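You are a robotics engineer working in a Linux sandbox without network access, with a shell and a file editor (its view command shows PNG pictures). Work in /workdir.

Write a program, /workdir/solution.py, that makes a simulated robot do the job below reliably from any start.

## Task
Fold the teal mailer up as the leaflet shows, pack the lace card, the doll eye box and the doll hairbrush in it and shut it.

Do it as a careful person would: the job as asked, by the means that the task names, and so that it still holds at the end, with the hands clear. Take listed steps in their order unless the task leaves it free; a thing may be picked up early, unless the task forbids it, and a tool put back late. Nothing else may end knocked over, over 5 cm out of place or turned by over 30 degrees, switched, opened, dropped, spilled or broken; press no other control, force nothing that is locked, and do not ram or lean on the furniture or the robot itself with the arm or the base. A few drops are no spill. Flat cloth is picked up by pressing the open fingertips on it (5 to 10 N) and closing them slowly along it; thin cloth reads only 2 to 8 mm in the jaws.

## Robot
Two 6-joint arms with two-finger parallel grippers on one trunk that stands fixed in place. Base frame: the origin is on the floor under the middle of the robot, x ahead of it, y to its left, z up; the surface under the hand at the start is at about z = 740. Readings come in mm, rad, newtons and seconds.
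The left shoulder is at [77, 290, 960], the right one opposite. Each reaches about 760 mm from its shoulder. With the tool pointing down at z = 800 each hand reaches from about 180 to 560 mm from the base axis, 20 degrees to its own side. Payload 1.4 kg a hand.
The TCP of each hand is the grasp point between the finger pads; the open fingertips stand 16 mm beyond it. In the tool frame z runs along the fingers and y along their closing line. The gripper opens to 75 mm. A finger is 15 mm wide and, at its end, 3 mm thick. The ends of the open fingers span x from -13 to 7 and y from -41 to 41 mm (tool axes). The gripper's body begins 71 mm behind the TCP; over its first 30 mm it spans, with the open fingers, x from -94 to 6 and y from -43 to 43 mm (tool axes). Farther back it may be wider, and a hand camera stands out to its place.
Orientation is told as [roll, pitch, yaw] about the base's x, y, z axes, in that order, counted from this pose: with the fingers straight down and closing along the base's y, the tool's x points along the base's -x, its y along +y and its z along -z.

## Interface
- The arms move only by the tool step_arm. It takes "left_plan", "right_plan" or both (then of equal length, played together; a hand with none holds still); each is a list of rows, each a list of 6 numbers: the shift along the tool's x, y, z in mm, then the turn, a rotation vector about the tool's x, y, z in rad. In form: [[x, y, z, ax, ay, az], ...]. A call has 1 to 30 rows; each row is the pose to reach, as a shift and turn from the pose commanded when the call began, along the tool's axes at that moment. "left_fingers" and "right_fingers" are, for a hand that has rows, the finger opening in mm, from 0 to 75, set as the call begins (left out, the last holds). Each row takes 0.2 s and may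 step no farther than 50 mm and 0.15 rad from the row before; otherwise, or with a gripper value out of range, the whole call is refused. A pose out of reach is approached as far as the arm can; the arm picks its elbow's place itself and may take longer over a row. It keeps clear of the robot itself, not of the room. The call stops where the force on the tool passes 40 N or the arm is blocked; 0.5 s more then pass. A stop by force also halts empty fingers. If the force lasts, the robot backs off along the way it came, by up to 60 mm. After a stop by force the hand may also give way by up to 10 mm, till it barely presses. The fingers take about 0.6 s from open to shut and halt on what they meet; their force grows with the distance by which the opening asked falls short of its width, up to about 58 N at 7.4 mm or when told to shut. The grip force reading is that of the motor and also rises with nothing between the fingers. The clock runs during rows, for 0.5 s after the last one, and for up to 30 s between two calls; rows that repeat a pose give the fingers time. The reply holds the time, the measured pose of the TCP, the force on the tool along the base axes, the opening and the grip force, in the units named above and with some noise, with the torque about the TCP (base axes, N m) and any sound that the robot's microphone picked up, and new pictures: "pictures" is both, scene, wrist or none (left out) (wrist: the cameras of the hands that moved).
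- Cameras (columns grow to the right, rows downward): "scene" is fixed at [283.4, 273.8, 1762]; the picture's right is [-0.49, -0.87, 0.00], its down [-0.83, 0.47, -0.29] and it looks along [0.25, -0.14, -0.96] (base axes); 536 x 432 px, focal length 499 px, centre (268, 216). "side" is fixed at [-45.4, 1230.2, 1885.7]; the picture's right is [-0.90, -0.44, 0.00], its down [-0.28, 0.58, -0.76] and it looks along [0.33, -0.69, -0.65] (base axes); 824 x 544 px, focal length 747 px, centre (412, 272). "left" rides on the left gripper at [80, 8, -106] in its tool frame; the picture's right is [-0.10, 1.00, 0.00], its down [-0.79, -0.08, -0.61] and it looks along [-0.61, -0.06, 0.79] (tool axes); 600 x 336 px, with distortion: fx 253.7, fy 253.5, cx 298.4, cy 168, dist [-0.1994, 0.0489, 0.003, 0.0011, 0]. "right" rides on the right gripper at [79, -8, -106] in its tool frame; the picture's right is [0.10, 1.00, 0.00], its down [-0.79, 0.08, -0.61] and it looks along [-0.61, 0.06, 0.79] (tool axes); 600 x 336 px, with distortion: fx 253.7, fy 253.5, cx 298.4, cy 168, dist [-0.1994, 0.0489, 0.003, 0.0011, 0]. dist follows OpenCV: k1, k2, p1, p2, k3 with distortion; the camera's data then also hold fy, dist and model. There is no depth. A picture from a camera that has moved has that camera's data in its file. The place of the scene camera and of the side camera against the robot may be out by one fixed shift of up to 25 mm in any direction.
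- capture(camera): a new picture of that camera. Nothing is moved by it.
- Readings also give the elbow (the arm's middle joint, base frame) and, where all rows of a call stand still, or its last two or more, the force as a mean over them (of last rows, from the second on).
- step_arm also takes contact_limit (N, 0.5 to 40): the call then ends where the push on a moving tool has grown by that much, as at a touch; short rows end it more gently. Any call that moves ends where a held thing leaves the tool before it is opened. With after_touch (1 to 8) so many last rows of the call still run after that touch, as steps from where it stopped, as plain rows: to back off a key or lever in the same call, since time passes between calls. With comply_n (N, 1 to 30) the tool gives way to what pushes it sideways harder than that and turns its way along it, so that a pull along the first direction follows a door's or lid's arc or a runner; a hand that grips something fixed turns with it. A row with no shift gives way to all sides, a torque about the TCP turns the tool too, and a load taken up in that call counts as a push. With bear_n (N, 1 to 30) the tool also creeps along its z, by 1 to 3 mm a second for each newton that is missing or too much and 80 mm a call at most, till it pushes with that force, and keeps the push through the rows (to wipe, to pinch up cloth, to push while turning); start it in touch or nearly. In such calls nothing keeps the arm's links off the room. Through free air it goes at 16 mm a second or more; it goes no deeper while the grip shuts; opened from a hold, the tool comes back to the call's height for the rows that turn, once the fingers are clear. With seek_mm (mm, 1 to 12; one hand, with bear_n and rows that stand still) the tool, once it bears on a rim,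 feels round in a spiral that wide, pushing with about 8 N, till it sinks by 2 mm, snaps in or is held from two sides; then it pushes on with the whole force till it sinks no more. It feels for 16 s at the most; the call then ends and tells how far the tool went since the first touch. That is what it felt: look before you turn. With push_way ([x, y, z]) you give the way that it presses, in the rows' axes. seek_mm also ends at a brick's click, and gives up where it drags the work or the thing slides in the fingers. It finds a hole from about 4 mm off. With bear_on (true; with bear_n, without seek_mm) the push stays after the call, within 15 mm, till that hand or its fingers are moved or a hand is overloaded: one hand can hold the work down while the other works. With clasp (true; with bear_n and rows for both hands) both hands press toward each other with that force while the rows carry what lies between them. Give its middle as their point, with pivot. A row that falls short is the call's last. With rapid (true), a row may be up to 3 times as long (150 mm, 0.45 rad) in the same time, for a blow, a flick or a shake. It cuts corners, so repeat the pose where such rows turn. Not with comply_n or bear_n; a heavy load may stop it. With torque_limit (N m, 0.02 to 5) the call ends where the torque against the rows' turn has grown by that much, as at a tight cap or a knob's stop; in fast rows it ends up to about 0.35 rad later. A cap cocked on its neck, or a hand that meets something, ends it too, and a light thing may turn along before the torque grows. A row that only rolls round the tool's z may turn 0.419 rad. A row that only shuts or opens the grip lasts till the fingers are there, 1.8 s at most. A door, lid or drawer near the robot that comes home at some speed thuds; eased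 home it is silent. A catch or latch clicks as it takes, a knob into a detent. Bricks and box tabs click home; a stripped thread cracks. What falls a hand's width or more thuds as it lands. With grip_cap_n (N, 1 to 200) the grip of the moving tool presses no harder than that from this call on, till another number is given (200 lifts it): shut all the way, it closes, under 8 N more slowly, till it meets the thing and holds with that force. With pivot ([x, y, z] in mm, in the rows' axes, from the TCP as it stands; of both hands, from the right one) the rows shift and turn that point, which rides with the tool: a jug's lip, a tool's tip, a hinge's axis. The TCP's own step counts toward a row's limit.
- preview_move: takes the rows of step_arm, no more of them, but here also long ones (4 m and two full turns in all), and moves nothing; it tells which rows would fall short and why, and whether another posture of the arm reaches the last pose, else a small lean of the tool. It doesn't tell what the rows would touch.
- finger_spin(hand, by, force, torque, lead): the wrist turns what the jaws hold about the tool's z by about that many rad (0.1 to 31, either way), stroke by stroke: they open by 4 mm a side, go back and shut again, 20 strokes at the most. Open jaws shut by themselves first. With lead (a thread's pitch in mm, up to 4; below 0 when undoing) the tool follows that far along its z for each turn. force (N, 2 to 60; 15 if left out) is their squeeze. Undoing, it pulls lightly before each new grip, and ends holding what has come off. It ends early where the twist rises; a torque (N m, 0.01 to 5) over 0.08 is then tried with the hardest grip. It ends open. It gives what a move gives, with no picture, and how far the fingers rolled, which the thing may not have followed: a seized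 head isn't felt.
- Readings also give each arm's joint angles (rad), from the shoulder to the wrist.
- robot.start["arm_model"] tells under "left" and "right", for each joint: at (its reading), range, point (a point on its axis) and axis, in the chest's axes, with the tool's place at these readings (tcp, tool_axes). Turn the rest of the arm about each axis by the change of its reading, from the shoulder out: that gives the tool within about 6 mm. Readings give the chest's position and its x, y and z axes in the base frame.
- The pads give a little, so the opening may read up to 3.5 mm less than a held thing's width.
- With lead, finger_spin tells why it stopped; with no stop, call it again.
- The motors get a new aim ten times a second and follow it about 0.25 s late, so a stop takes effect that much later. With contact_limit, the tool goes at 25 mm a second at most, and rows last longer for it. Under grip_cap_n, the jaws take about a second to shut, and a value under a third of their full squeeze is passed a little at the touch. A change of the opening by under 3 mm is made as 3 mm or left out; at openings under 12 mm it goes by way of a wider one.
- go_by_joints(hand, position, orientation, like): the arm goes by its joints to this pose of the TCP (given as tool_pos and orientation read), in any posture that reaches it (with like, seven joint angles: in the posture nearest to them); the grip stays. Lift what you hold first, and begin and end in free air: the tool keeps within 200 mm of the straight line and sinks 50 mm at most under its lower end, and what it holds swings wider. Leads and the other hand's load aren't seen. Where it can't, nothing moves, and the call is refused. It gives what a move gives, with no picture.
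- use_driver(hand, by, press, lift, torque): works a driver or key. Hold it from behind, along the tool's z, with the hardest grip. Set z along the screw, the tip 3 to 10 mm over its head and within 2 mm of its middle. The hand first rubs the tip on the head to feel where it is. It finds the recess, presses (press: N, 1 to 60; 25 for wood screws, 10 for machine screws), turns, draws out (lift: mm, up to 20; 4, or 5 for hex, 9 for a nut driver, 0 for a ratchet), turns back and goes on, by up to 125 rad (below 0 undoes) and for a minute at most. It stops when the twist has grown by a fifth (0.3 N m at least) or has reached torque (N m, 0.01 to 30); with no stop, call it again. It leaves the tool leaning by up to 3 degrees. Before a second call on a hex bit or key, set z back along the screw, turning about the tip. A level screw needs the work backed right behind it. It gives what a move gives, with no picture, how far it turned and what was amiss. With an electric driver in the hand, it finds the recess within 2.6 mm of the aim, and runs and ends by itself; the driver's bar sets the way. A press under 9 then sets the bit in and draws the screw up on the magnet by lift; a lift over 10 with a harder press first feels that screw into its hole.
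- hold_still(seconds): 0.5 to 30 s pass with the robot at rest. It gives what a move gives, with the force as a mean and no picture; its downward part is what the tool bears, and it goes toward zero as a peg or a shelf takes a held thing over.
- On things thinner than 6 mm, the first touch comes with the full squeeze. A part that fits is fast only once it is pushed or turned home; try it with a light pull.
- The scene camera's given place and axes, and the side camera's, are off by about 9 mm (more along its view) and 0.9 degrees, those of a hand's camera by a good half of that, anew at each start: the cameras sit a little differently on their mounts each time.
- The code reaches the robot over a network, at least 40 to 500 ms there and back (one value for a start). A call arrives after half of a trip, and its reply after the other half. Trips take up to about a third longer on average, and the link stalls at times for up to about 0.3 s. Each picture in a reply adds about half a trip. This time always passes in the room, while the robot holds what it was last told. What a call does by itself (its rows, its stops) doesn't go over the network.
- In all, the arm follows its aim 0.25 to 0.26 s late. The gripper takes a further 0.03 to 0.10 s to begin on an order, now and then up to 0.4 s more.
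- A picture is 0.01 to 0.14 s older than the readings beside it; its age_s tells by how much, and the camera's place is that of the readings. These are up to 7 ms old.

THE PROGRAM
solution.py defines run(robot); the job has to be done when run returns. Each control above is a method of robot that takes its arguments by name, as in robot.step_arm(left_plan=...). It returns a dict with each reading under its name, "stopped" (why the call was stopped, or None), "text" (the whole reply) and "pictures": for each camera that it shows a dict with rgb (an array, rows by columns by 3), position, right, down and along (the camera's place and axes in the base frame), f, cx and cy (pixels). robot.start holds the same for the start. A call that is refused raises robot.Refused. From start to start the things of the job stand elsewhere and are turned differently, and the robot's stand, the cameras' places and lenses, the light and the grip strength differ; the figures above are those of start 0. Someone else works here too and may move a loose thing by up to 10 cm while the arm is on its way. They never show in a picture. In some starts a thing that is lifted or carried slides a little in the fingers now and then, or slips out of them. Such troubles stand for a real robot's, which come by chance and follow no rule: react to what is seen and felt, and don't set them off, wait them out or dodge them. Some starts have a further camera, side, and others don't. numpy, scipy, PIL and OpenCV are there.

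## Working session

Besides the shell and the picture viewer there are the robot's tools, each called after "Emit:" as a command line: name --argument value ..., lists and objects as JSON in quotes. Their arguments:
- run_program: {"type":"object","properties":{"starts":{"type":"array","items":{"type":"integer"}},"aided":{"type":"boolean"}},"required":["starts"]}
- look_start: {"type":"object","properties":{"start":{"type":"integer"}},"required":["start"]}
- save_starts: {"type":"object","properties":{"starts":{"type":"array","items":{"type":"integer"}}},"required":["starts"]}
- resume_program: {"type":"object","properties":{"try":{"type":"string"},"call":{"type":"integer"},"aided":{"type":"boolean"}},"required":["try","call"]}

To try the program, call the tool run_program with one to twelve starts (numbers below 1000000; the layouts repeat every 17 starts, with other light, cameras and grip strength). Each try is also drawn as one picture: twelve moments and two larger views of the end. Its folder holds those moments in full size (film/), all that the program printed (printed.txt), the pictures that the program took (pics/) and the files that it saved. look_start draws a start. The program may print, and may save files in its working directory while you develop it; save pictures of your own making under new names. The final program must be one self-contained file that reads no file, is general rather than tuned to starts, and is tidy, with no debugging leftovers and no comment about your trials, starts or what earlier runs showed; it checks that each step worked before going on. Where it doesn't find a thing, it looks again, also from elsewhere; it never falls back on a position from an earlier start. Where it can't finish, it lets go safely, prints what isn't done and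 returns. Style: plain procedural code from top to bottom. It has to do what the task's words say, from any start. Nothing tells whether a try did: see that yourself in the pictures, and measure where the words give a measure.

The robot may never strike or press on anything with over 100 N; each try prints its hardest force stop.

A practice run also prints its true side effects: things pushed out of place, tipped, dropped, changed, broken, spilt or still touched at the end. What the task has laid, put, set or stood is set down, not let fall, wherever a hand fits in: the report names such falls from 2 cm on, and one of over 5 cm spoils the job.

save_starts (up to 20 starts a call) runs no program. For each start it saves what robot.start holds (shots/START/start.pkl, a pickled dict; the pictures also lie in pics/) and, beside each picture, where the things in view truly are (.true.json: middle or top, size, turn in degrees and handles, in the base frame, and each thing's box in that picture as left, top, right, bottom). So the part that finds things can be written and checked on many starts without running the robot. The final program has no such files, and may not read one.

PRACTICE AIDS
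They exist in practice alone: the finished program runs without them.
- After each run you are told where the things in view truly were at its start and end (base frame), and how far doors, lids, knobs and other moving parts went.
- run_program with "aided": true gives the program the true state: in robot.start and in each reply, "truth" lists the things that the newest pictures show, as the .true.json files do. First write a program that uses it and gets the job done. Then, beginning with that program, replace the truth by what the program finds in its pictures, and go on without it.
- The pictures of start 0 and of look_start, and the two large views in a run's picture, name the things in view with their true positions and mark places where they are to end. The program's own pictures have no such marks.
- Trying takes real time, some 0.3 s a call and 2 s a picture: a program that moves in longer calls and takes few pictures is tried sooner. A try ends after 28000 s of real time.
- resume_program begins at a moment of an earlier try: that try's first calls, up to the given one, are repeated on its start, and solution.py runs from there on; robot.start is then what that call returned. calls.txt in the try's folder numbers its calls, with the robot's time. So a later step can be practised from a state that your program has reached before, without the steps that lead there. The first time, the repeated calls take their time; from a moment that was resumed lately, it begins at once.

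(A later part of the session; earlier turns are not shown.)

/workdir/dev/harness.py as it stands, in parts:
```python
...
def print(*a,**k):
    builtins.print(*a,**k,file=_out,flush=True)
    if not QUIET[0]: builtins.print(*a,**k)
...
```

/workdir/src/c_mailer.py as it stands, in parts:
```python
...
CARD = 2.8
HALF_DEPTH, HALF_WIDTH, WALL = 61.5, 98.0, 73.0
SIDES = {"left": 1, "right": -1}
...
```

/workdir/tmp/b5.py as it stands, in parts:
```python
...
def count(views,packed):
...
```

```bash
cd /workdir; cat src/*.py > tmp/final.py; python3 - <<'E'
import ast,re
src=open('/workdir/tmp/final.py').read(); t=ast.parse(src)
names=[]
for n in t.body:
    if isinstance(n,(ast.FunctionDef,ast.ClassDef)): names.append(n.name)
    elif isinstance(n,ast.Assign):
        for x in ast.walk(n.targets[0]):
            if isinstance(x,ast.Name): names.append(x.id)
    elif isinstance(n,(ast.Import,ast.ImportFrom)): names+=[a.asname or a.name for a in n.names]
print('unused',[n for n in names if len(re.findall(r'\b'+n+r'\b',src))<2])
print('dups',[n for n in set(names) if names.count(n)>1])
for f in ast.walk(t):
    if isinstance(f,ast.FunctionDef):
        used={x.id for x in ast.walk(f) if isinstance(x,ast.Name) and isinstance(x.ctx,ast.Load)}
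        st={x.id for x in ast.walk(f) if isinstance(x,ast.Name) and isinstance(x.ctx,ast.Store)}|{a.arg for a in f.args.args}
        u=st-used-{'_'}
        if u: print(f.name,u)
print(max(map(len,src.split('\n'))),len(src.split('\n')))
E
sed -n 1,30p src/a_math.py; sed -n 1,94p src/b_arm.py
```

```text
unused ['HALF_DEPTH', 'HALF_WIDTH']
dups []
150 2339
"""Folds a roll-end mailer with two arms, packs three things in it and shuts it.

Lengths are in mm and poses are 4 x 4 matrices in the world frame, in which the table top is z = TABLE.
"""
import re
from itertools import product
from types import SimpleNamespace

import cv2
import numpy as np
from scipy.ndimage import map_coordinates
from scipy.sparse.csgraph import dijkstra
from scipy.spatial.distance import cdist
from scipy.spatial.transform import Rotation

TABLE = 740.0
HANDS = ("left", "right")
S = SimpleNamespace()


class Trouble(Exception):
    """A step has gone wrong."""


# ---------------------------------------------------------------- geometry

DOWN = np.diag([-1.0, 1.0, -1.0])
UP = np.array([0.0, 0.0, 1.0])


# ---------------------------------------------------------------- the arms' model

JOINTS, ELBOW = [0, 1, 3, 4, 5, 6], 2
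CHEST = vec(0, 0, 960)
TIP = vec(-0.7, 0, 16)
STIFFNESS = vec(80, 80, 80, 10, 10, 10)
FRICTION = vec(4, 14.5, 11, 9, 7, 8) / 1000
# With the command much farther ahead of the tool than this, the robot takes the arm for blocked.
MOST_LEAD = 92.0
# What is estimated for an arm, as (expected, spread): joint offsets, flex under weight (rad per N m),
# backlash, the place of its base and the place of its camera on the mount.
ARM_GUESS = np.r_[np.zeros(6), vec(0, 0.75, 2.5, 9, 9, 0) / 1000, vec(3, 1.2, 1, 0.8, 1.6, 0.7) / 1000, np.zeros(12)]
ARM_SPREAD = np.r_[vec(8, 12, 12, 40, 30, 45) / 1000, vec(0.01, 0.5, 1, 3, 5, 0.01) / 1000, np.full(6, 0.001),
                   [12, 4, 2.5, 0.002, 0.002, 0.002], [4, 4, 8, 0.007, 0.007, 0.007]]


def read_pose(reply, hand):
    return frame(Rotation.from_euler("xyz", reply[hand + "_orientation"]).as_matrix() @ DOWN, reply[hand + "_tool_pos"])


def camera_pose(picture):
    return frame(squared_up(vec([picture["right"], picture["down"], picture["along"]]).T), picture["position"])


def make_arm(start, hand):
    model = start["arm_model"][hand]
    arm = SimpleNamespace(
        at=vec(model["at"])[JOINTS], limits=vec(model["range"])[JOINTS], axes=unit(vec(model["axis"])[JOINTS]),
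        points=vec(model["point"])[JOINTS] + CHEST, home=frame(squared_up(vec(model["tool_axes"]).T), model["tcp"] + CHEST),
        mount=inverse(read_pose(start, hand)) @ camera_pose(start["pictures"][hand]),
        errors=ARM_GUESS.copy(), commanded=read_pose(start, hand), opening=start[hand + "_grip_width"])
    arm.usable = arm.limits.copy()
    arm.usable[ELBOW, 0] = np.radians(21)
    arm.q, arm.aim, arm.way, arm.push = arm.at.copy(), arm.at.copy(), np.zeros(6), np.zeros(3)
    arm.extra, arm.contact, arm.load, arm.lost = np.zeros(3), TIP, np.zeros((0, 3)), True
    return arm


def forward(arm, q):
    """The TCP's pose as the motors read it, with each joint's axis and a point on it."""
    M, axes, points = np.eye(4), np.zeros((6, 3)), np.zeros((6, 3))
    for i in range(6):
        axes[i], points[i] = M[:3, :3] @ arm.axes[i], M[:3, :3] @ arm.points[i] + M[:3, 3]
        R = turn(arm.axes[i] * (q[i] - arm.at[i]))
        M = M @ frame(R, arm.points[i] - R @ arm.points[i])
    return M @ arm.home, axes, points


def solve_joints(arm, goal, q):
    """Joint angles near q for a pose as the motors read it, and how far they miss it."""
    weights, q = vec(1, 1, 1, 200, 200, 200), np.array(q)
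    for _ in range(60):
        M, axes, points = forward(arm, q)
        miss = np.r_[goal[:3, 3] - M[:3, 3], rotvec_of(goal[:3, :3] @ M[:3, :3].T)] * weights
        if np.linalg.norm(miss) < 0.02:
            break
        Jm = np.vstack([np.cross(axes, M[:3, 3] - points).T, axes.T]) * weights[:, None]
        step = np.linalg.solve(Jm.T @ Jm + 20 * np.eye(6), Jm.T @ miss)
        q = np.clip(q + step * min(1, 0.4 / (abs(step).max() + 1e-12)), *arm.limits.T)
    return q, np.linalg.norm(miss)


def weight_torques(arm, q):
    M, axes, points = forward(arm, q)
    links = [(1.47, 2, points[1:3].mean(0)), (0.98, 3, points[2:4].mean(0)), (0.47, 4, points[3:5].mean(0)),
             (0.4, 5, points[5]), (0.7, 6, apply(M, [-44, 0, -90]))]
    lever = np.stack([axes[:, 1], -axes[:, 0], np.zeros(6)], 1)
    torques = np.zeros(6)
    for mass, n, middle in links:
        torques[:n] += 9.81e-3 * mass * ((middle - points[:n]) * lever[:n]).sum(1)
    return torques


def base_pose(arm, errors, stand):
    foot = frame(np.eye(3), arm.points[0])
    chest = frame(np.eye(3), CHEST)
    return chest @ nudge(stand) @ inverse(chest) @ foot @ nudge(errors[18:24]) @ inverse(foot)


def link_angles(errors, q, way, torques):
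    return q + errors[:6] + errors[6:12] * torques - errors[12:18] * way


def true_pose(hand):
    """Where the TCP really is, by the last readings."""
    arm = S.arms[hand]
    q = link_angles(arm.errors, arm.q, arm.way, weight_torques(arm, arm.q))
    return base_pose(arm, arm.errors, S.stand) @ forward(arm, q)[0]


def true_mount(arm):
    return arm.mount @ nudge(arm.errors[24:30])
```

```bash
cd /workdir && sed -i 's/^HALF_DEPTH, HALF_WIDTH, WALL = 61.5, 98.0, 73.0$/WALL = 73.0/' src/c_mailer.py && cat src/*.py > solution.py && python3 -c "import solution" && grep -n "open(\|pickle\|truth" solution.py; cp solution.py tmp/final_v1.py
```

```text
(no output)
```

Emit:
run_program --starts '[1000,1001,1002,1003,1004,1005,1006,1007,1008,1009,1010,1011]'

```text
start 1000: the program ran to its end; ended at 2127 s after 1173 calls; force stops 0; side effects: none; picture: runs/122_start1000/film.png
truly, at the start (base frame, mm): teal mailer middle [334.0, 241.0, 741.0], turned -64.0 degrees; lace card middle [502.0, -90.0, 748.0], turned -128.0 degrees; teal mailer inside top [338.0, 243.0, 743.0], turned -64.0 degrees; doll eye box middle [297.0, -42.0, 748.0], turned 153.0 degrees; doll hairbrush middle [609.0, 21.0, 748.0], turned -164.0 degrees; pinned hair strip middle [397.0, -496.0, 756.0], turned 0.0 degrees; pinned hair strip middle [341.0, -496.0, 756.0], turned 0.0 degrees; pinned hair strip middle [453.0, -496.0, 756.0], turned 0.0 degrees; pinned hair strip middle [285.0, -496.0, 756.0], turned 0.0 degrees; teal mailer back wall middle [422.0, 285.0, 741.0], turned to -0.0 degrees (shut 90.0, open 0.0); teal mailer left outer wall middle [275.0, 363.0, 741.0], turned to 0.0 degrees (shut 90.0, open 0.0); teal mailer left back ear middle [367.0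, 394.0, 741.0], turned to 0.0 degrees (shut 90.0, open 0.0); pinned hair strip middle [509.0, -496.0, 756.0], turned 0.0 degrees; teal mailer front wall middle [247.0, 198.0, 741.0], turned to 0.0 degrees (shut 90.0, open 0.0); teal mailer left wall top middle [257.0, 398.0, 741.0], turned to 0.0 degrees (shut 90.0, open 0.0); teal mailer left front ear middle [193.0, 309.0, 741.0], turned to -0.0 degrees (shut 90.0, open 0.0)
truly, at the end (base frame, mm): teal mailer middle [394.0, 89.0, 741.0], turned -97.0 degrees; lace card middle [403.0, 131.0, 751.0], turned 174.0 degrees; teal mailer inside top [398.0, 89.0, 743.0], turned -97.0 degrees; doll eye box middle [388.0, 45.0, 751.0], turned -6.0 degrees; doll hairbrush middle [390.0, 86.0, 751.0], turned 173.0 degrees; teal mailer right wall top middle [383.0, -5.0, 815.0], turned to 89.1 degrees (shut 90.0, open 0.0); teal mailer left wall top middle [406.0, 184.0, 815.0], turned to 88.0 degrees (shut 90.0, open 0.0); teal mailer right lid wing middle [386.0, 4.0, 785.0], turned to 93.2 degrees (shut 90.0, open 0.0); teal mailer right outer wall middle [383.0, -8.0, 778.0], turned to 89.6 degrees (shut 90.0, open 0.0); teal mailer left front ear middle [372.0, 188.0, 777.0], turned to 89.5 degrees (shut 90.0, open 0.0); teal mailer right inner wall middle [384.0, -1.0, 779.0], turned to 90.3 degrees (shut 90.0, open 0.0); teal mailer right front ear middle [349.0, -1.0, 777.0], turned to 89.5 degrees (shut 90.0, open 0.0); teal mailer left lid wing middle [406.0, 174.0, 785.0], turned to 93.9 degrees (shut 90.0, open 0.0); teal mailer left outer wall middle [406.0, 187.0, 778.0], turned to 89.6 degrees (shut 90.0, open 0.0); teal mailer left inner wall middle [405.0, 180.0, 779.0], turned to 91.4 degrees (shut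 90.0, open 0.0); teal mailer right back ear middle [416.0, -9.0, 776.0], turned to 89.6 degrees (shut 90.0, open 0.0)
truly, parts that move: teal mailer back wall turns from 90 (shut) to 0 (open) degrees: -0 at the start, -0.1 to 147.6 on the way, 90.9 at the end; teal mailer left outer wall turns from 90 (shut) to 0 (open) degrees: 0 at the start, -1.7 to 90.4 on the way, 89.6 at the end; teal mailer left back ear turns from 90 (shut) to 0 (open) degrees: 0 at the start, -23.7 to 164.8 on the way, 89.6 at the end; teal mailer front wall turns from 90 (shut) to 0 (open) degrees: 0 at the start, 0 to 143.5 on the way, 89.4 at the end; teal mailer left wall top turns from 90 (shut) to 0 (open) degrees: 0 at the start, -0.6 to 90.7 on the way, 88 at the end; teal mailer left front ear turns from 90 (shut) to 0 (open) degrees: -0 at the start, -16.1 to 166.9 on the way, 89.5 at the end; teal mailer left inner wall turns from 90 (shut) to 0 (open) degrees: 0 at the start, 0 to 138.9 on the way, 91.4 at the end; teal mailer right outer wall turns from 90 (shut) to 0 (open) degrees: -0 at the start, -0.1 to 90.4 on the way, 89.6 at the end

start 1001: the program ran to its end; ended at 1707 s after 1001 calls; force stops 0; side effects: none; picture: runs/122_start1001/film.png
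truly, at the start (base frame, mm): teal mailer middle [361.0, 55.0, 741.0], turned -68.0 degrees; lace card middle [251.0, -179.0, 748.0], turned -71.0 degrees; teal mailer inside top [365.0, 56.0, 743.0], turned -68.0 degrees; doll eye box middle [597.0, -77.0, 748.0], turned -12.0 degrees; doll hairbrush middle [566.0, -165.0, 748.0], turned -91.0 degrees; teal mailer left outer wall middle [310.0, 180.0, 741.0], turned to 0.0 degrees (shut 90.0, open 0.0); teal mailer right front ear middle [318.0, -96.0, 741.0], turned to -0.0 degrees (shut 90.0, open 0.0); teal mailer right inner wall middle [442.0, -143.0, 741.0], turned to 0.0 degrees (shut 90.0, open 0.0); teal mailer front wall middle [271.0, 18.0, 741.0], turned to 0.0 degrees (shut 90.0, open 0.0); teal mailer left front ear middle [225.0, 131.0, 741.0], turned to -0.0 degrees (shut 90.0, open 0.0); teal mailer right wall top middle [428.0, -107.0, 741.0], turned to 0.0 degrees (shut 90.0, open 0.0); pinned hair strip middle [341.0, -308.0, 756.0], turned -180.0 degrees; pinned hair strip middle [397.0, -308.0, 756.0], turned -180.0 degrees; teal mailer left wall top middle [295.0, 216.0, 741.0], turned to 0.0 degrees (shut 90.0, open 0.0); teal mailer right outer wall middle [412.0, -70.0, 741.0], turned to -0.0 degrees (shut 90.0, open 0.0); pinned hair strip middle [285.0, -308.0, 756.0], turned 180.0 degrees
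truly, at the end (base frame, mm): teal mailer middle [402.0, 85.0, 741.0], turned -96.0 degrees; lace card middle [407.0, 126.0, 751.0], turned 173.0 degrees; teal mailer inside top [406.0, 85.0, 743.0], turned -96.0 degrees; doll eye box middle [396.0, 38.0, 751.0], turned 173.0 degrees; doll hairbrush middle [394.0, 80.0, 751.0], turned 175.0 degrees; teal mailer right wall top middle [391.0, -10.0, 815.0], turned to 88.6 degrees (shut 90.0, open 0.0); teal mailer left wall top middle [412.0, 180.0, 815.0], turned to 89.2 degrees (shut 90.0, open 0.0); teal mailer left front ear middle [378.0, 183.0, 777.0], turned to 89.5 degrees (shut 90.0, open 0.0); teal mailer right lid wing middle [394.0, 0.0, 785.0], turned to 92.5 degrees (shut 90.0, open 0.0); teal mailer right outer wall middle [391.0, -13.0, 778.0], turned to 89.6 degrees (shut 90.0, open 0.0); teal mailer left lid wing middle [412.0, 170.0, 785.0], turned to 93.1 degrees (shut 90.0, open 0.0); teal mailer right front ear middle [357.0, -6.0, 777.0], turned to 89.5 degrees (shut 90.0, open 0.0); teal mailer right inner wall middle [392.0, -6.0, 779.0], turned to 90.8 degrees (shut 90.0, open 0.0); teal mailer left outer wall middle [412.0, 183.0, 778.0], turned to 89.6 degrees (shut 90.0, open 0.0); teal mailer left inner wall middle [412.0, 176.0, 779.0], turned to 90.2 degrees (shut 90.0, open 0.0); teal mailer right back ear middle [424.0, -13.0, 776.0], turned to 89.6 degrees (shut 90.0, open 0.0)
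truly, parts that move: teal mailer left outer wall turns from 90 (shut) to 0 (open) degrees: 0 at the start, -4.6 to 90.3 on the way, 89.6 at the end; teal mailer right front ear turns from 90 (shut) to 0 (open) degrees: -0 at the start, -16.5 to 163 on the way, 89.5 at the end; teal mailer right inner wall turns from 90 (shut) to 0 (open) degrees: 0 at the start, 0 to 138.2 on the way, 90.8 at the end; teal mailer front wall turns from 90 (shut) to 0 (open) degrees: 0 at the start, 0 to 142.9 on the way, 89.4 at the end; teal mailer left front ear turns from 90 (shut) to 0 (open) degrees: -0 at the start, -13.6 to 166.5 on the way, 89.5 at the end; teal mailer right wall top turns from 90 (shut) to 0 (open) degrees: 0 at the start, -2.2 to 91.7 on the way, 88.6 at the end; teal mailer left wall top turns from 90 (shut) to 0 (open) degrees: 0 at the start, -0.6 to 90.7 on the way, 89.2 at the end; teal mailer right outer wall turns from 90 (shut) to 0 (open) degrees: -0 at the start, -0.1 to 90.4 on the way, 89.6 at the end

start 1002: the program ran to its end; ended at 1749 s after 1079 calls; force stops 0; side effects: none; picture: runs/122_start1002/film.png
truly, at the start (base frame, mm): teal mailer middle [369.0, 112.0, 741.0], turned -122.0 degrees; lace card middle [321.0, -270.0, 748.0], turned 26.0 degrees; teal mailer inside top [372.0, 110.0, 743.0], turned -122.0 degrees; doll eye box middle [355.0, -187.0, 748.0], turned -105.0 degrees; doll hairbrush middle [542.0, -216.0, 748.0], turned -110.0 degrees; teal mailer right front ear middle [222.0, 58.0, 741.0], turned to -0.0 degrees (shut 90.0, open 0.0); teal mailer right outer wall middle [298.0, -3.0, 741.0], turned to -0.0 degrees (shut 90.0, open 0.0); teal mailer right wall top middle [277.0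, -37.0, 741.0], turned to 0.0 degrees (shut 90.0, open 0.0); teal mailer front wall middle [285.0, 163.0, 741.0], turned to 0.0 degrees (shut 90.0, open 0.0); teal mailer right inner wall middle [256.0, -70.0, 741.0], turned to 0.0 degrees (shut 90.0, open 0.0); teal mailer right back ear middle [387.0, -43.0, 741.0], turned to 0.0 degrees (shut 90.0, open 0.0); pinned hair strip middle [341.0, -358.0, 756.0], turned -180.0 degrees; pinned hair strip middle [285.0, -358.0, 756.0], turned 180.0 degrees; pinned hair strip middle [397.0, -358.0, 756.0], turned -180.0 degrees; teal mailer back wall middle [452.0, 61.0, 741.0], turned to -0.0 degrees (shut 90.0, open 0.0); pinned hair strip middle [453.0, -358.0, 756.0], turned -180.0 degrees
truly, at the end (base frame, mm): teal mailer middle [391.0, 80.0, 741.0], turned -97.0 degrees; lace card middle [401.0, 122.0, 751.0], turned -7.0 degrees; teal mailer inside top [395.0, 79.0, 743.0], turned -97.0 degrees; doll eye box middle [386.0, 33.0, 751.0], turned 173.0 degrees; doll hairbrush middle [386.0, 80.0, 751.0], turned 173.0 degrees; teal mailer right wall top middle [380.0, -15.0, 815.0], turned to 88.3 degrees (shut 90.0, open 0.0); teal mailer left wall top middle [403.0, 174.0, 815.0], turned to 89.2 degrees (shut 90.0, open 0.0); teal mailer right lid wing middle [382.0, -6.0, 785.0], turned to 91.3 degrees (shut 90.0, open 0.0); teal mailer left front ear middle [369.0, 178.0, 777.0], turned to 89.5 degrees (shut 90.0, open 0.0); teal mailer right outer wall middle [380.0, -18.0, 778.0], turned to 89.6 degrees (shut 90.0, open 0.0); teal mailer left lid wing middle [403.0, 164.0, 785.0], turned to 94.2 degrees (shut 90.0, open 0.0); teal mailer right inner wall middle [380.0, -11.0, 779.0], turned to 91.1 degrees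 (shut 90.0, open 0.0); teal mailer right front ear middle [346.0, -11.0, 777.0], turned to 89.6 degrees (shut 90.0, open 0.0); teal mailer left outer wall middle [403.0, 178.0, 778.0], turned to 89.6 degrees (shut 90.0, open 0.0); teal mailer left inner wall middle [402.0, 170.0, 779.0], turned to 90.2 degrees (shut 90.0, open 0.0); teal mailer right back ear middle [413.0, -19.0, 776.0], turned to 89.6 degrees (shut 90.0, open 0.0)
truly, parts that move: teal mailer right front ear turns from 90 (shut) to 0 (open) degrees: -0 at the start, -17.7 to 165.6 on the way, 89.6 at the end; teal mailer right outer wall turns from 90 (shut) to 0 (open) degrees: -0 at the start, -0.1 to 90.4 on the way, 89.6 at the end; teal mailer right wall top turns from 90 (shut) to 0 (open) degrees: 0 at the start, -1.6 to 90.6 on the way, 88.3 at the end; teal mailer front wall turns from 90 (shut) to 0 (open) degrees: 0 at the start, 0 to 143.6 on the way, 89.4 at the end; teal mailer right inner wall turns from 90 (shut) to 0 (open) degrees: 0 at the start, 0 to 136.7 on the way, 91.1 at the end; teal mailer right back ear turns from 90 (shut) to 0 (open) degrees: 0 at the start, -20.2 to 164.1 on the way, 89.6 at the end; teal mailer back wall turns from 90 (shut) to 0 (open) degrees: -0 at the start, -0.2 to 146.1 on the way, 91 at the end; teal mailer right lid wing turns from 90 (shut) to 0 (open) degrees: 0 at the start, 0 to 167.6 on the way, 91.3 at the end

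start 1003: the program ran to its end; ended at 1817 s after 1115 calls; force stops 0; side effects: none; picture: runs/122_start1003/film.png
truly, at the start (base frame, mm): teal mailer middle [423.0, 164.0, 741.0], turned -78.0 degrees; lace card middle [583.0, -103.0, 748.0], turned 105.0 degrees; teal mailer inside top [427.0, 165.0, 743.0], turned -78.0 degrees; doll eye box middle [426.0, -138.0, 748.0], turned 176.0 degrees; doll hairbrush middle [680.0, -109.0, 748.0], turned -172.0 degrees; pinned hair strip middle [385.0, -546.0, 756.0], turned 0.0 degrees; teal mailer front wall middle [328.0, 143.0, 741.0], turned to 0.0 degrees (shut 90.0, open 0.0); pinned hair strip middle [441.0, -546.0, 756.0], turned 0.0 degrees; teal mailer left front ear middle [302.0, 263.0, 741.0], turned to -0.0 degrees (shut 90.0, open 0.0); teal mailer left outer wall middle [394.0, 296.0, 741.0], turned to 0.0 degrees (shut 90.0, open 0.0); pinned hair strip middle [497.0, -546.0, 756.0], turned 0.0 degrees; teal mailer right front ear middle [356.0, 24.0, 741.0], turned to -0.0 degrees (shut 90.0, open 0.0); teal mailer back wall middle [519.0, 186.0, 741.0], turned to -0.0 degrees (shut 90.0, open 0.0); teal mailer left wall top middle [386.0, 335.0, 741.0], turned to 0.0 degrees (shut 90.0, open 0.0); teal mailer right outer wall middle [453.0, 33.0, 741.0], turned to -0.0 degrees (shut 90.0, open 0.0); teal mailer left back ear middle [491.0, 305.0, 741.0], turned to 0.0 degrees (shut 90.0, open 0.0)
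truly, at the end (base frame, mm): teal mailer middle [388.0, 82.0, 741.0], turned -97.0 degrees; lace card middle [394.0, 121.0, 751.0], turned -7.0 degrees; doll hairbrush middle [386.0, 77.0, 751.0], turned 174.0 degrees; teal mailer right wall top middle [376.0, -12.0, 815.0], turned to 88.4 degrees (shut 90.0, open 0.0); teal mailer left wall top middle [399.0, 177.0, 815.0], turned to 89.0 degrees (shut 90.0, open 0.0); teal mailer left front ear middle [365.0, 181.0, 777.0], turned to 89.5 degrees (shut 90.0, open 0.0); teal mailer right lid wing middle [379.0, -4.0, 785.0], turned to 91.0 degrees (shut 90.0, open 0.0); teal mailer right outer wall middle [376.0, -16.0, 778.0], turned to 89.6 degrees (shut 90.0, open 0.0); teal mailer left lid wing middle [399.0, 167.0, 785.0], turned to 94.2 degrees (shut 90.0, open 0.0); teal mailer left outer wall middle [399.0, 180.0, 778.0], turned to 89.6 degrees (shut 90.0, open 0.0); teal mailer right inner wall middle [377.0, -8.0, 779.0], turned to 91.0 degrees (shut 90.0, open 0.0); teal mailer left inner wall middle [398.0, 173.0, 779.0], turned to 90.5 degrees (shut 90.0, open 0.0); teal mailer right back ear middle [409.0, -16.0, 776.0], turned to 89.6 degrees (shut 90.0, open 0.0); teal mailer left back ear middle [432.0, 173.0, 776.0], turned to 89.6 degrees (shut 90.0, open 0.0); teal mailer lid middle [388.0, 82.0, 812.0], turned to 91.2 degrees (shut 90.0, open 0.0); teal mailer front wall middle [326.0, 90.0, 778.0], turned to 89.4 degrees (shut 90.0, open 0.0)
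truly, parts that move: teal mailer front wall turns from 90 (shut) to 0 (open) degrees: 0 at the start, -0.2 to 143.5 on the way, 89.4 at the end; teal mailer left front ear turns from 90 (shut) to 0 (open) degrees: -0 at the start, -14.6 to 169 on the way, 89.5 at the end; teal mailer left outer wall turns from 90 (shut) to 0 (open) degrees: 0 at the start, -2 to 91.7 on the way, 89.6 at the end; teal mailer right front ear turns from 90 (shut) to 0 (open) degrees: -0 at the start, -17.9 to 166.6 on the way, 89.6 at the end; teal mailer back wall turns from 90 (shut) to 0 (open) degrees: -0 at the start, -0.1 to 147.4 on the way, 91 at the end; teal mailer left wall top turns from 90 (shut) to 0 (open) degrees: 0 at the start, -0.6 to 91.1 on the way, 89 at the end; teal mailer right outer wall turns from 90 (shut) to 0 (open) degrees: -0 at the start, -0.1 to 90.4 on the way, 89.6 at the end; teal mailer left back ear turns from 90 (shut) to 0 (open) degrees: 0 at the start, -23.3 to 166.3 on the way, 89.6 at the end

start 1004: the program ran to its end; ended at 1822 s after 885 calls; force stops 0; side effects: none; picture: runs/122_start1004/film.png
truly, at the start (base frame, mm): teal mailer middle [345.0, 261.0, 741.0], turned -66.0 degrees; lace card middle [525.0, -63.0, 748.0], turned 119.0 degrees; teal mailer inside top [349.0, 262.0, 743.0], turned -66.0 degrees; doll eye box middle [437.0, -121.0, 748.0], turned 162.0 degrees; doll hairbrush middle [600.0, -67.0, 748.0], turned 96.0 degrees; pinned hair strip middle [341.0, -496.0, 756.0], turned 0.0 degrees; pinned hair strip middle [397.0, -496.0, 756.0], turned 0.0 degrees; pinned hair strip middle [285.0, -496.0, 756.0], turned 0.0 degrees; pinned hair strip middle [453.0, -496.0, 756.0],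 turned 0.0 degrees; teal mailer back wall middle [435.0, 300.0, 741.0], turned to -0.0 degrees (shut 90.0, open 0.0); teal mailer left outer wall middle [291.0, 384.0, 741.0], turned to 0.0 degrees (shut 90.0, open 0.0); pinned hair strip middle [509.0, -496.0, 756.0], turned 0.0 degrees; teal mailer left back ear middle [384.0, 412.0, 741.0], turned to 0.0 degrees (shut 90.0, open 0.0); teal mailer front wall middle [255.0, 221.0, 741.0], turned to 0.0 degrees (shut 90.0, open 0.0); teal mailer left wall top middle [274.0, 421.0, 741.0], turned to 0.0 degrees (shut 90.0, open 0.0); teal mailer left front ear middle [207.0, 334.0, 741.0], turned to -0.0 degrees (shut 90.0, open 0.0)
truly, at the end (base frame, mm): teal mailer middle [418.0, 122.0, 741.0], turned -91.0 degrees; lace card middle [517.0, -117.0, 748.0], turned -158.0 degrees; teal mailer inside top [422.0, 122.0, 743.0], turned -91.0 degrees; doll eye box middle [237.0, -106.0, 748.0], turned -98.0 degrees; doll hairbrush middle [503.0, -346.0, 748.0], turned -58.0 degrees; teal mailer right lid wing middle [478.0, 7.0, 875.0], turned to 0.0 degrees (shut 90.0, open 0.0); teal mailer left lid wing middle [474.0, 234.0, 875.0], turned to 17.7 degrees (shut 90.0, open 0.0); teal mailer left wall top middle [420.0, 220.0, 816.0], turned to 63.3 degrees (shut 90.0, open 0.0); teal mailer tuck flap middle [483.0, 121.0, 967.0], turned to -1.0 degrees (shut 90.0, open 0.0); teal mailer right front ear middle [375.0, 28.0, 781.0], turned to 88.6 degrees (shut 90.0, open 0.0); teal mailer left front ear middle [379.0, 218.0, 781.0], turned to 89.2 degrees (shut 90.0, open 0.0); teal mailer left inner wall middle [419.0, 190.0, 794.0], turned to 70.4 degrees (shut 90.0, open 0.0); teal mailer lid middle [480.0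, 121.0, 874.0], turned to -2.3 degrees (shut 90.0, open 0.0); teal mailer left outer wall middle [420.0, 222.0, 778.0], turned to 88.2 degrees (shut 90.0, open 0.0); teal mailer right back ear middle [451.0, 17.0, 776.0], turned to 69.0 degrees (shut 90.0, open 0.0); teal mailer left back ear middle [453.0, 217.0, 776.0], turned to 89.5 degrees (shut 90.0, open 0.0)
truly, parts that move: teal mailer back wall turns from 90 (shut) to 0 (open) degrees: -0 at the start, -0.1 to 143.3 on the way, 91 at the end; teal mailer left outer wall turns from 90 (shut) to 0 (open) degrees: 0 at the start, -3.2 to 91.8 on the way, 88.2 at the end; teal mailer left back ear turns from 90 (shut) to 0 (open) degrees: 0 at the start, -13.7 to 164.7 on the way, 89.5 at the end; teal mailer front wall turns from 90 (shut) to 0 (open) degrees: 0 at the start, 0 to 143.8 on the way, 80 at the end; teal mailer left wall top turns from 90 (shut) to 0 (open) degrees: 0 at the start, -0.6 to 70.4 on the way, 63.3 at the end; teal mailer left front ear turns from 90 (shut) to 0 (open) degrees: -0 at the start, -15.4 to 166.2 on the way, 89.2 at the end; teal mailer left inner wall turns from 90 (shut) to 0 (open) degrees: 0 at the start, 0 to 122.9 on the way, 70.4 at the end; teal mailer right outer wall turns from 90 (shut) to 0 (open) degrees: -0 at the start, -2.3 to 2.3 on the way, 0.6 at the end
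Backing off: the left side has not latched
Backing off: neither hand gets at the blank
Backing off: neither hand gets at the blank
Backing off: neither hand gets at the blank
Backing off: neither hand gets at the blank
Backing off: neither hand gets at the blank
Backing off: the mailer's right back ear would not fold
Backing off: neither hand gets at the blank
Backing off: neither hand gets at the blank
Backing off: neither hand gets at the blank
Backing off: neither hand gets at the blank
Backing off: neither hand gets at the blank
Backing off: the mailer's right back ear would not fold
Backing off: neither hand gets at the blank
Backing off: neither hand gets at the blank
Backing off: neither hand gets at the blank
Backing off: neither hand gets at the blank
Backing off: neither hand gets at the blank
Backing off: the mailer's right back ear would not fold
Backing off: neither hand gets at the blank
Backing off: neither hand gets at the blank
Backing off: neither hand gets at the blank
Backing off: neither hand gets at the blank
Backing off: neither hand gets at the blank
Backing off: the mailer's right back ear would not fold
Backing off: the mailer's left outer would not fold
Not finished: the mailer's left outer would not fold

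start 1005: the program ran to its end; ended at 2312 s after 1190 calls; force stops 0; side effects: none; picture: runs/122_start1005/film.png
truly, at the start (base frame, mm): teal mailer middle [395.0, 256.0, 741.0], turned -108.0 degrees; lace card middle [441.0, -95.0, 748.0], turned -62.0 degrees; teal mailer inside top [398.0, 254.0, 743.0], turned -108.0 degrees; doll eye box middle [340.0, -52.0, 748.0], turned -15.0 degrees; doll hairbrush middle [452.0, -4.0, 748.0], turned -174.0 degrees; teal mailer front wall middle [302.0, 286.0, 741.0], turned to 0.0 degrees (shut 90.0, open 0.0); pinned hair strip middle [335.0, -496.0, 756.0], turned 0.0 degrees; teal mailer back wall middle [488.0, 225.0, 741.0], turned to -0.0 degrees (shut 90.0, open 0.0); teal mailer right outer wall middle [353.0, 127.0, 741.0], turned to -0.0 degrees (shut 90.0, open 0.0); teal mailer left outer wall middle [436.0, 384.0, 741.0], turned to 0.0 degrees (shut 90.0, open 0.0); pinned hair strip middle [391.0, -496.0, 756.0], turned 0.0 degrees; teal mailer right front ear middle [265.0, 169.0, 741.0], turned to -0.0 degrees (shut 90.0, open 0.0); teal mailer left front ear middle [341.0, 402.0, 741.0], turned to -0.0 degrees (shut 90.0, open 0.0); teal mailer right back ear middle [449.0, 109.0, 741.0], turned to 0.0 degrees (shut 90.0, open 0.0); teal mailer left back ear middle [524.0, 342.0, 741.0], turned to 0.0 degrees (shut 90.0, open 0.0); teal mailer right wall top middle [341.0, 89.0, 741.0], turned to 0.0 degrees (shut 90.0, open 0.0)
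truly, at the end (base frame, mm): teal mailer middle [406.0, 82.0, 741.0], turned -97.0 degrees; lace card middle [417.0, 121.0, 751.0], turned 172.0 degrees; teal mailer inside top [410.0, 82.0, 743.0], turned -97.0 degrees; doll eye box middle [404.0, 34.0, 751.0], turned -7.0 degrees; doll hairbrush middle [404.0, 76.0, 751.0], turned 173.0 degrees; teal mailer right wall top middle [395.0, -12.0, 815.0], turned to 88.9 degrees (shut 90.0, open 0.0); teal mailer left wall top middle [417.0, 177.0, 815.0], turned to 88.8 degrees (shut 90.0, open 0.0); teal mailer right lid wing middle [397.0, -4.0, 785.0], turned to 91.7 degrees (shut 90.0, open 0.0); teal mailer right outer wall middle [395.0, -16.0, 778.0], turned to 89.6 degrees (shut 90.0, open 0.0); teal mailer left front ear middle [383.0, 181.0, 777.0], turned to 89.5 degrees (shut 90.0, open 0.0); teal mailer right front ear middle [361.0, -8.0, 777.0], turned to 89.5 degrees (shut 90.0, open 0.0); teal mailer right inner wall middle [395.0, -9.0, 779.0], turned to 90.6 degrees (shut 90.0, open 0.0); teal mailer left lid wing middle [417.0, 166.0, 785.0], turned to 94.3 degrees (shut 90.0, open 0.0); teal mailer left outer wall middle [417.0, 180.0, 778.0], turned to 89.6 degrees (shut 90.0, open 0.0); teal mailer left inner wall middle [416.0, 173.0, 779.0], turned to 90.6 degrees (shut 90.0, open 0.0); teal mailer right back ear middle [428.0, -16.0, 776.0], turned to 89.6 degrees (shut 90.0, open 0.0)
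truly, parts that move: teal mailer front wall turns from 90 (shut) to 0 (open) degrees: 0 at the start, 0 to 142.3 on the way, 89.4 at the end; teal mailer back wall turns from 90 (shut) to 0 (open) degrees: -0 at the start, -0.1 to 146.9 on the way, 90.9 at the end; teal mailer right outer wall turns from 90 (shut) to 0 (open) degrees: -0 at the start, -0.1 to 90.4 on the way, 89.6 at the end; teal mailer left outer wall turns from 90 (shut) to 0 (open) degrees: 0 at the start, -4.4 to 90.3 on the way, 89.6 at the end; teal mailer right front ear turns from 90 (shut) to 0 (open) degrees: -0 at the start, -14.8 to 162.3 on the way, 89.5 at the end; teal mailer left front ear turns from 90 (shut) to 0 (open) degrees: -0 at the start, -14.8 to 166.4 on the way, 89.5 at the end; teal mailer right back ear turns from 90 (shut) to 0 (open) degrees: 0 at the start, -15.6 to 163.3 on the way, 89.6 at the end; teal mailer left back ear turns from 90 (shut) to 0 (open) degrees: 0 at the start, -22 to 164 on the way, 89.6 at the end
Backing off: the doll hairbrush was not found again from close by
Backing off: there is no way to get at the doll hairbrush

start 1006: the program ran to its end; ended at 2038 s after 1051 calls; force stops 0; side effects: none; picture: runs/122_start1006/film.png
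truly, at the start (base frame, mm): teal mailer middle [411.0, 272.0, 741.0], turned -114.0 degrees; lace card middle [502.0, -104.0, 748.0], turned -152.0 degrees; teal mailer inside top [414.0, 271.0, 743.0], turned -114.0 degrees; doll eye box middle [338.0, -16.0, 748.0], turned 75.0 degrees; doll hairbrush middle [656.0, -59.0, 748.0], turned -79.0 degrees; pinned hair strip middle [391.0, -496.0, 756.0], turned 0.0 degrees; pinned hair strip middle [335.0, -496.0, 756.0], turned 0.0 degrees; pinned hair strip middle [447.0, -496.0, 756.0], turned 0.0 degrees; pinned hair strip middle [503.0, -496.0, 756.0], turned 0.0 degrees; pinned hair strip middle [559.0, -496.0, 756.0], turned 0.0 degrees; teal mailer front wall middle [321.0, 312.0, 741.0], turned to 0.0 degrees (shut 90.0, open 0.0); teal mailer right front ear middle [273.0, 200.0, 741.0], turned to -0.0 degrees (shut 90.0, open 0.0); cracked eye middle [400.0, -690.0, 757.0], turned -90.0 degrees; teal mailer right outer wall middle [356.0, 149.0, 741.0], turned to -0.0 degrees (shut 90.0, open 0.0); pinned hair strip middle [615.0, -496.0, 756.0], turned 0.0 degrees; pinned hair strip middle [391.0, -208.0, 756.0], turned -180.0 degrees
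truly, at the end (base frame, mm): teal mailer middle [388.0, 88.0, 741.0], turned -96.0 degrees; lace card middle [395.0, 130.0, 751.0], turned 173.0 degrees; teal mailer inside top [392.0, 87.0, 743.0], turned -96.0 degrees; doll eye box middle [381.0, 38.0, 751.0], turned -6.0 degrees; doll hairbrush middle [385.0, 82.0, 751.0], turned 174.0 degrees; teal mailer right wall top middle [378.0, -7.0, 815.0], turned to 88.5 degrees (shut 90.0, open 0.0); teal mailer left wall top middle [399.0, 182.0, 815.0], turned to 89.5 degrees (shut 90.0, open 0.0); teal mailer right lid wing middle [380.0, 3.0, 785.0], turned to 93.5 degrees (shut 90.0, open 0.0); teal mailer left front ear middle [365.0, 186.0, 777.0], turned to 89.5 degrees (shut 90.0, open 0.0); teal mailer right outer wall middle [377.0, -10.0, 778.0], turned to 89.6 degrees (shut 90.0, open 0.0); teal mailer left lid wing middle [399.0, 171.0, 785.0], turned to 95.3 degrees (shut 90.0, open 0.0); teal mailer right inner wall middle [378.0, -3.0, 779.0], turned to 91.0 degrees (shut 90.0, open 0.0); teal mailer right front ear middle [344.0, -3.0, 777.0], turned to 89.6 degrees (shut 90.0, open 0.0); teal mailer left outer wall middle [399.0, 185.0, 778.0], turned to 89.6 degrees (shut 90.0, open 0.0); teal mailer left inner wall middle [398.0, 178.0, 779.0], turned to 90.0 degrees (shut 90.0, open 0.0); teal mailer right back ear middle [411.0, -11.0, 776.0], turned to 89.6 degrees (shut 90.0, open 0.0)
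truly, parts that move: teal mailer front wall turns from 90 (shut) to 0 (open) degrees: 0 at the start, 0 to 143.8 on the way, 89.5 at the end; teal mailer right front ear turns from 90 (shut) to 0 (open) degrees: -0 at the start, -18.8 to 162.3 on the way, 89.6 at the end; teal mailer right outer wall turns from 90 (shut) to 0 (open) degrees: -0 at the start, -0.2 to 90.4 on the way, 89.6 at the end; teal mailer left front ear turns from 90 (shut) to 0 (open) degrees: -0 at the start, -15.3 to 168.2 on the way, 89.5 at the end; teal mailer left outer wall turns from 90 (shut) to 0 (open) degrees: 0 at the start, -5.1 to 90.4 on the way, 89.6 at the end; teal mailer left wall top turns from 90 (shut) to 0 (open) degrees: 0 at the start, -0.6 to 90.3 on the way, 89.5 at the end; teal mailer right back ear turns from 90 (shut) to 0 (open) degrees: 0 at the start, -22.8 to 163.1 on the way, 89.6 at the end; teal mailer right wall top turns from 90 (shut) to 0 (open) degrees: 0 at the start, -3 to 90.2 on the way, 88.5 at the end

start 1007: the program ran to its end; ended at 1834 s after 1011 calls; force stops 0; side effects: none; picture: runs/122_start1007/film.png
truly, at the start (base frame, mm): teal mailer middle [348.0, 66.0, 741.0], turned -96.0 degrees; lace card middle [428.0, -190.0, 748.0], turned 67.0 degrees; teal mailer inside top [352.0, 66.0, 743.0], turned -96.0 degrees; doll eye box middle [310.0, -267.0, 748.0], turned 141.0 degrees; doll hairbrush middle [561.0, -211.0, 748.0], turned -106.0 degrees; teal mailer front wall middle [251.0, 77.0, 741.0], turned to 0.0 degrees (shut 90.0, open 0.0); teal mailer left outer wall middle [362.0, 201.0, 741.0], turned to 0.0 degrees (shut 90.0, open 0.0); teal mailer right inner wall middle [326.0, -146.0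, 741.0], turned to 0.0 degrees (shut 90.0, open 0.0); teal mailer left front ear middle [265.0, 199.0, 741.0], turned to -0.0 degrees (shut 90.0, open 0.0); teal mailer back wall middle [446.0, 56.0, 741.0], turned to -0.0 degrees (shut 90.0, open 0.0); teal mailer right wall top middle [330.0, -107.0, 741.0], turned to 0.0 degrees (shut 90.0, open 0.0); teal mailer right outer wall middle [334.0, -68.0, 741.0], turned to 0.0 degrees (shut 90.0, open 0.0); teal mailer left wall top middle [367.0, 240.0, 741.0], turned to 0.0 degrees (shut 90.0, open 0.0); teal mailer right front ear middle [239.0, -45.0, 741.0], turned to -0.0 degrees (shut 90.0, open 0.0); teal mailer left back ear middle [457.0, 178.0, 741.0], turned to 0.0 degrees (shut 90.0, open 0.0); teal mailer right back ear middle [431.0, -66.0, 741.0], turned to 0.0 degrees (shut 90.0, open 0.0)
truly, at the end (base frame, mm): teal mailer middle [395.0, 87.0, 741.0], turned -96.0 degrees; lace card middle [401.0, 128.0, 751.0], turned -6.0 degrees; teal mailer inside top [399.0, 86.0, 743.0], turned -96.0 degrees; doll eye box middle [388.0, 42.0, 751.0], turned 173.0 degrees; teal mailer right wall top middle [385.0, -8.0, 815.0], turned to 89.3 degrees (shut 90.0, open 0.0); teal mailer left wall top middle [405.0, 182.0, 815.0], turned to 89.3 degrees (shut 90.0, open 0.0); teal mailer right lid wing middle [387.0, 1.0, 785.0], turned to 91.6 degrees (shut 90.0, open 0.0); teal mailer left front ear middle [371.0, 185.0, 777.0], turned to 89.5 degrees (shut 90.0, open 0.0); teal mailer right outer wall middle [384.0, -11.0, 778.0], turned to 89.6 degrees (shut 90.0, open 0.0); teal mailer right inner wall middle [385.0, -4.0, 779.0], turned to 90.2 degrees (shut 90.0, open 0.0); teal mailer left lid wing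 middle [406.0, 171.0, 785.0], turned to 95.2 degrees (shut 90.0, open 0.0); teal mailer left outer wall middle [406.0, 185.0, 778.0], turned to 89.6 degrees (shut 90.0, open 0.0); teal mailer left inner wall middle [405.0, 178.0, 779.0], turned to 90.2 degrees (shut 90.0, open 0.0); teal mailer right back ear middle [418.0, -11.0, 776.0], turned to 89.6 degrees (shut 90.0, open 0.0); teal mailer left back ear middle [438.0, 178.0, 776.0], turned to 89.6 degrees (shut 90.0, open 0.0); teal mailer lid middle [396.0, 87.0, 812.0], turned to 91.4 degrees (shut 90.0, open 0.0)
truly, parts that move: teal mailer front wall turns from 90 (shut) to 0 (open) degrees: 0 at the start, 0 to 143.2 on the way, 89.5 at the end; teal mailer left outer wall turns from 90 (shut) to 0 (open) degrees: 0 at the start, -2.5 to 90.4 on the way, 89.6 at the end; teal mailer right inner wall turns from 90 (shut) to 0 (open) degrees: 0 at the start, 0 to 137 on the way, 90.2 at the end; teal mailer left front ear turns from 90 (shut) to 0 (open) degrees: -0 at the start, -14 to 166.3 on the way, 89.5 at the end; teal mailer back wall turns from 90 (shut) to 0 (open) degrees: -0 at the start, -0.1 to 147.3 on the way, 90.7 at the end; teal mailer right wall top turns from 90 (shut) to 0 (open) degrees: 0 at the start, -1.5 to 91.8 on the way, 89.3 at the end; teal mailer right outer wall turns from 90 (shut) to 0 (open) degrees: 0 at the start, -0.1 to 90.4 on the way, 89.6 at the end; teal mailer left wall top turns from 90 (shut) to 0 (open) degrees: 0 at the start, -0.9 to 90.8 on the way, 89.3 at the end

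start 1008: the program ran to its end; ended at 2007 s after 1122 calls; force stops 0; side effects: none; picture: runs/122_start1008/film.png
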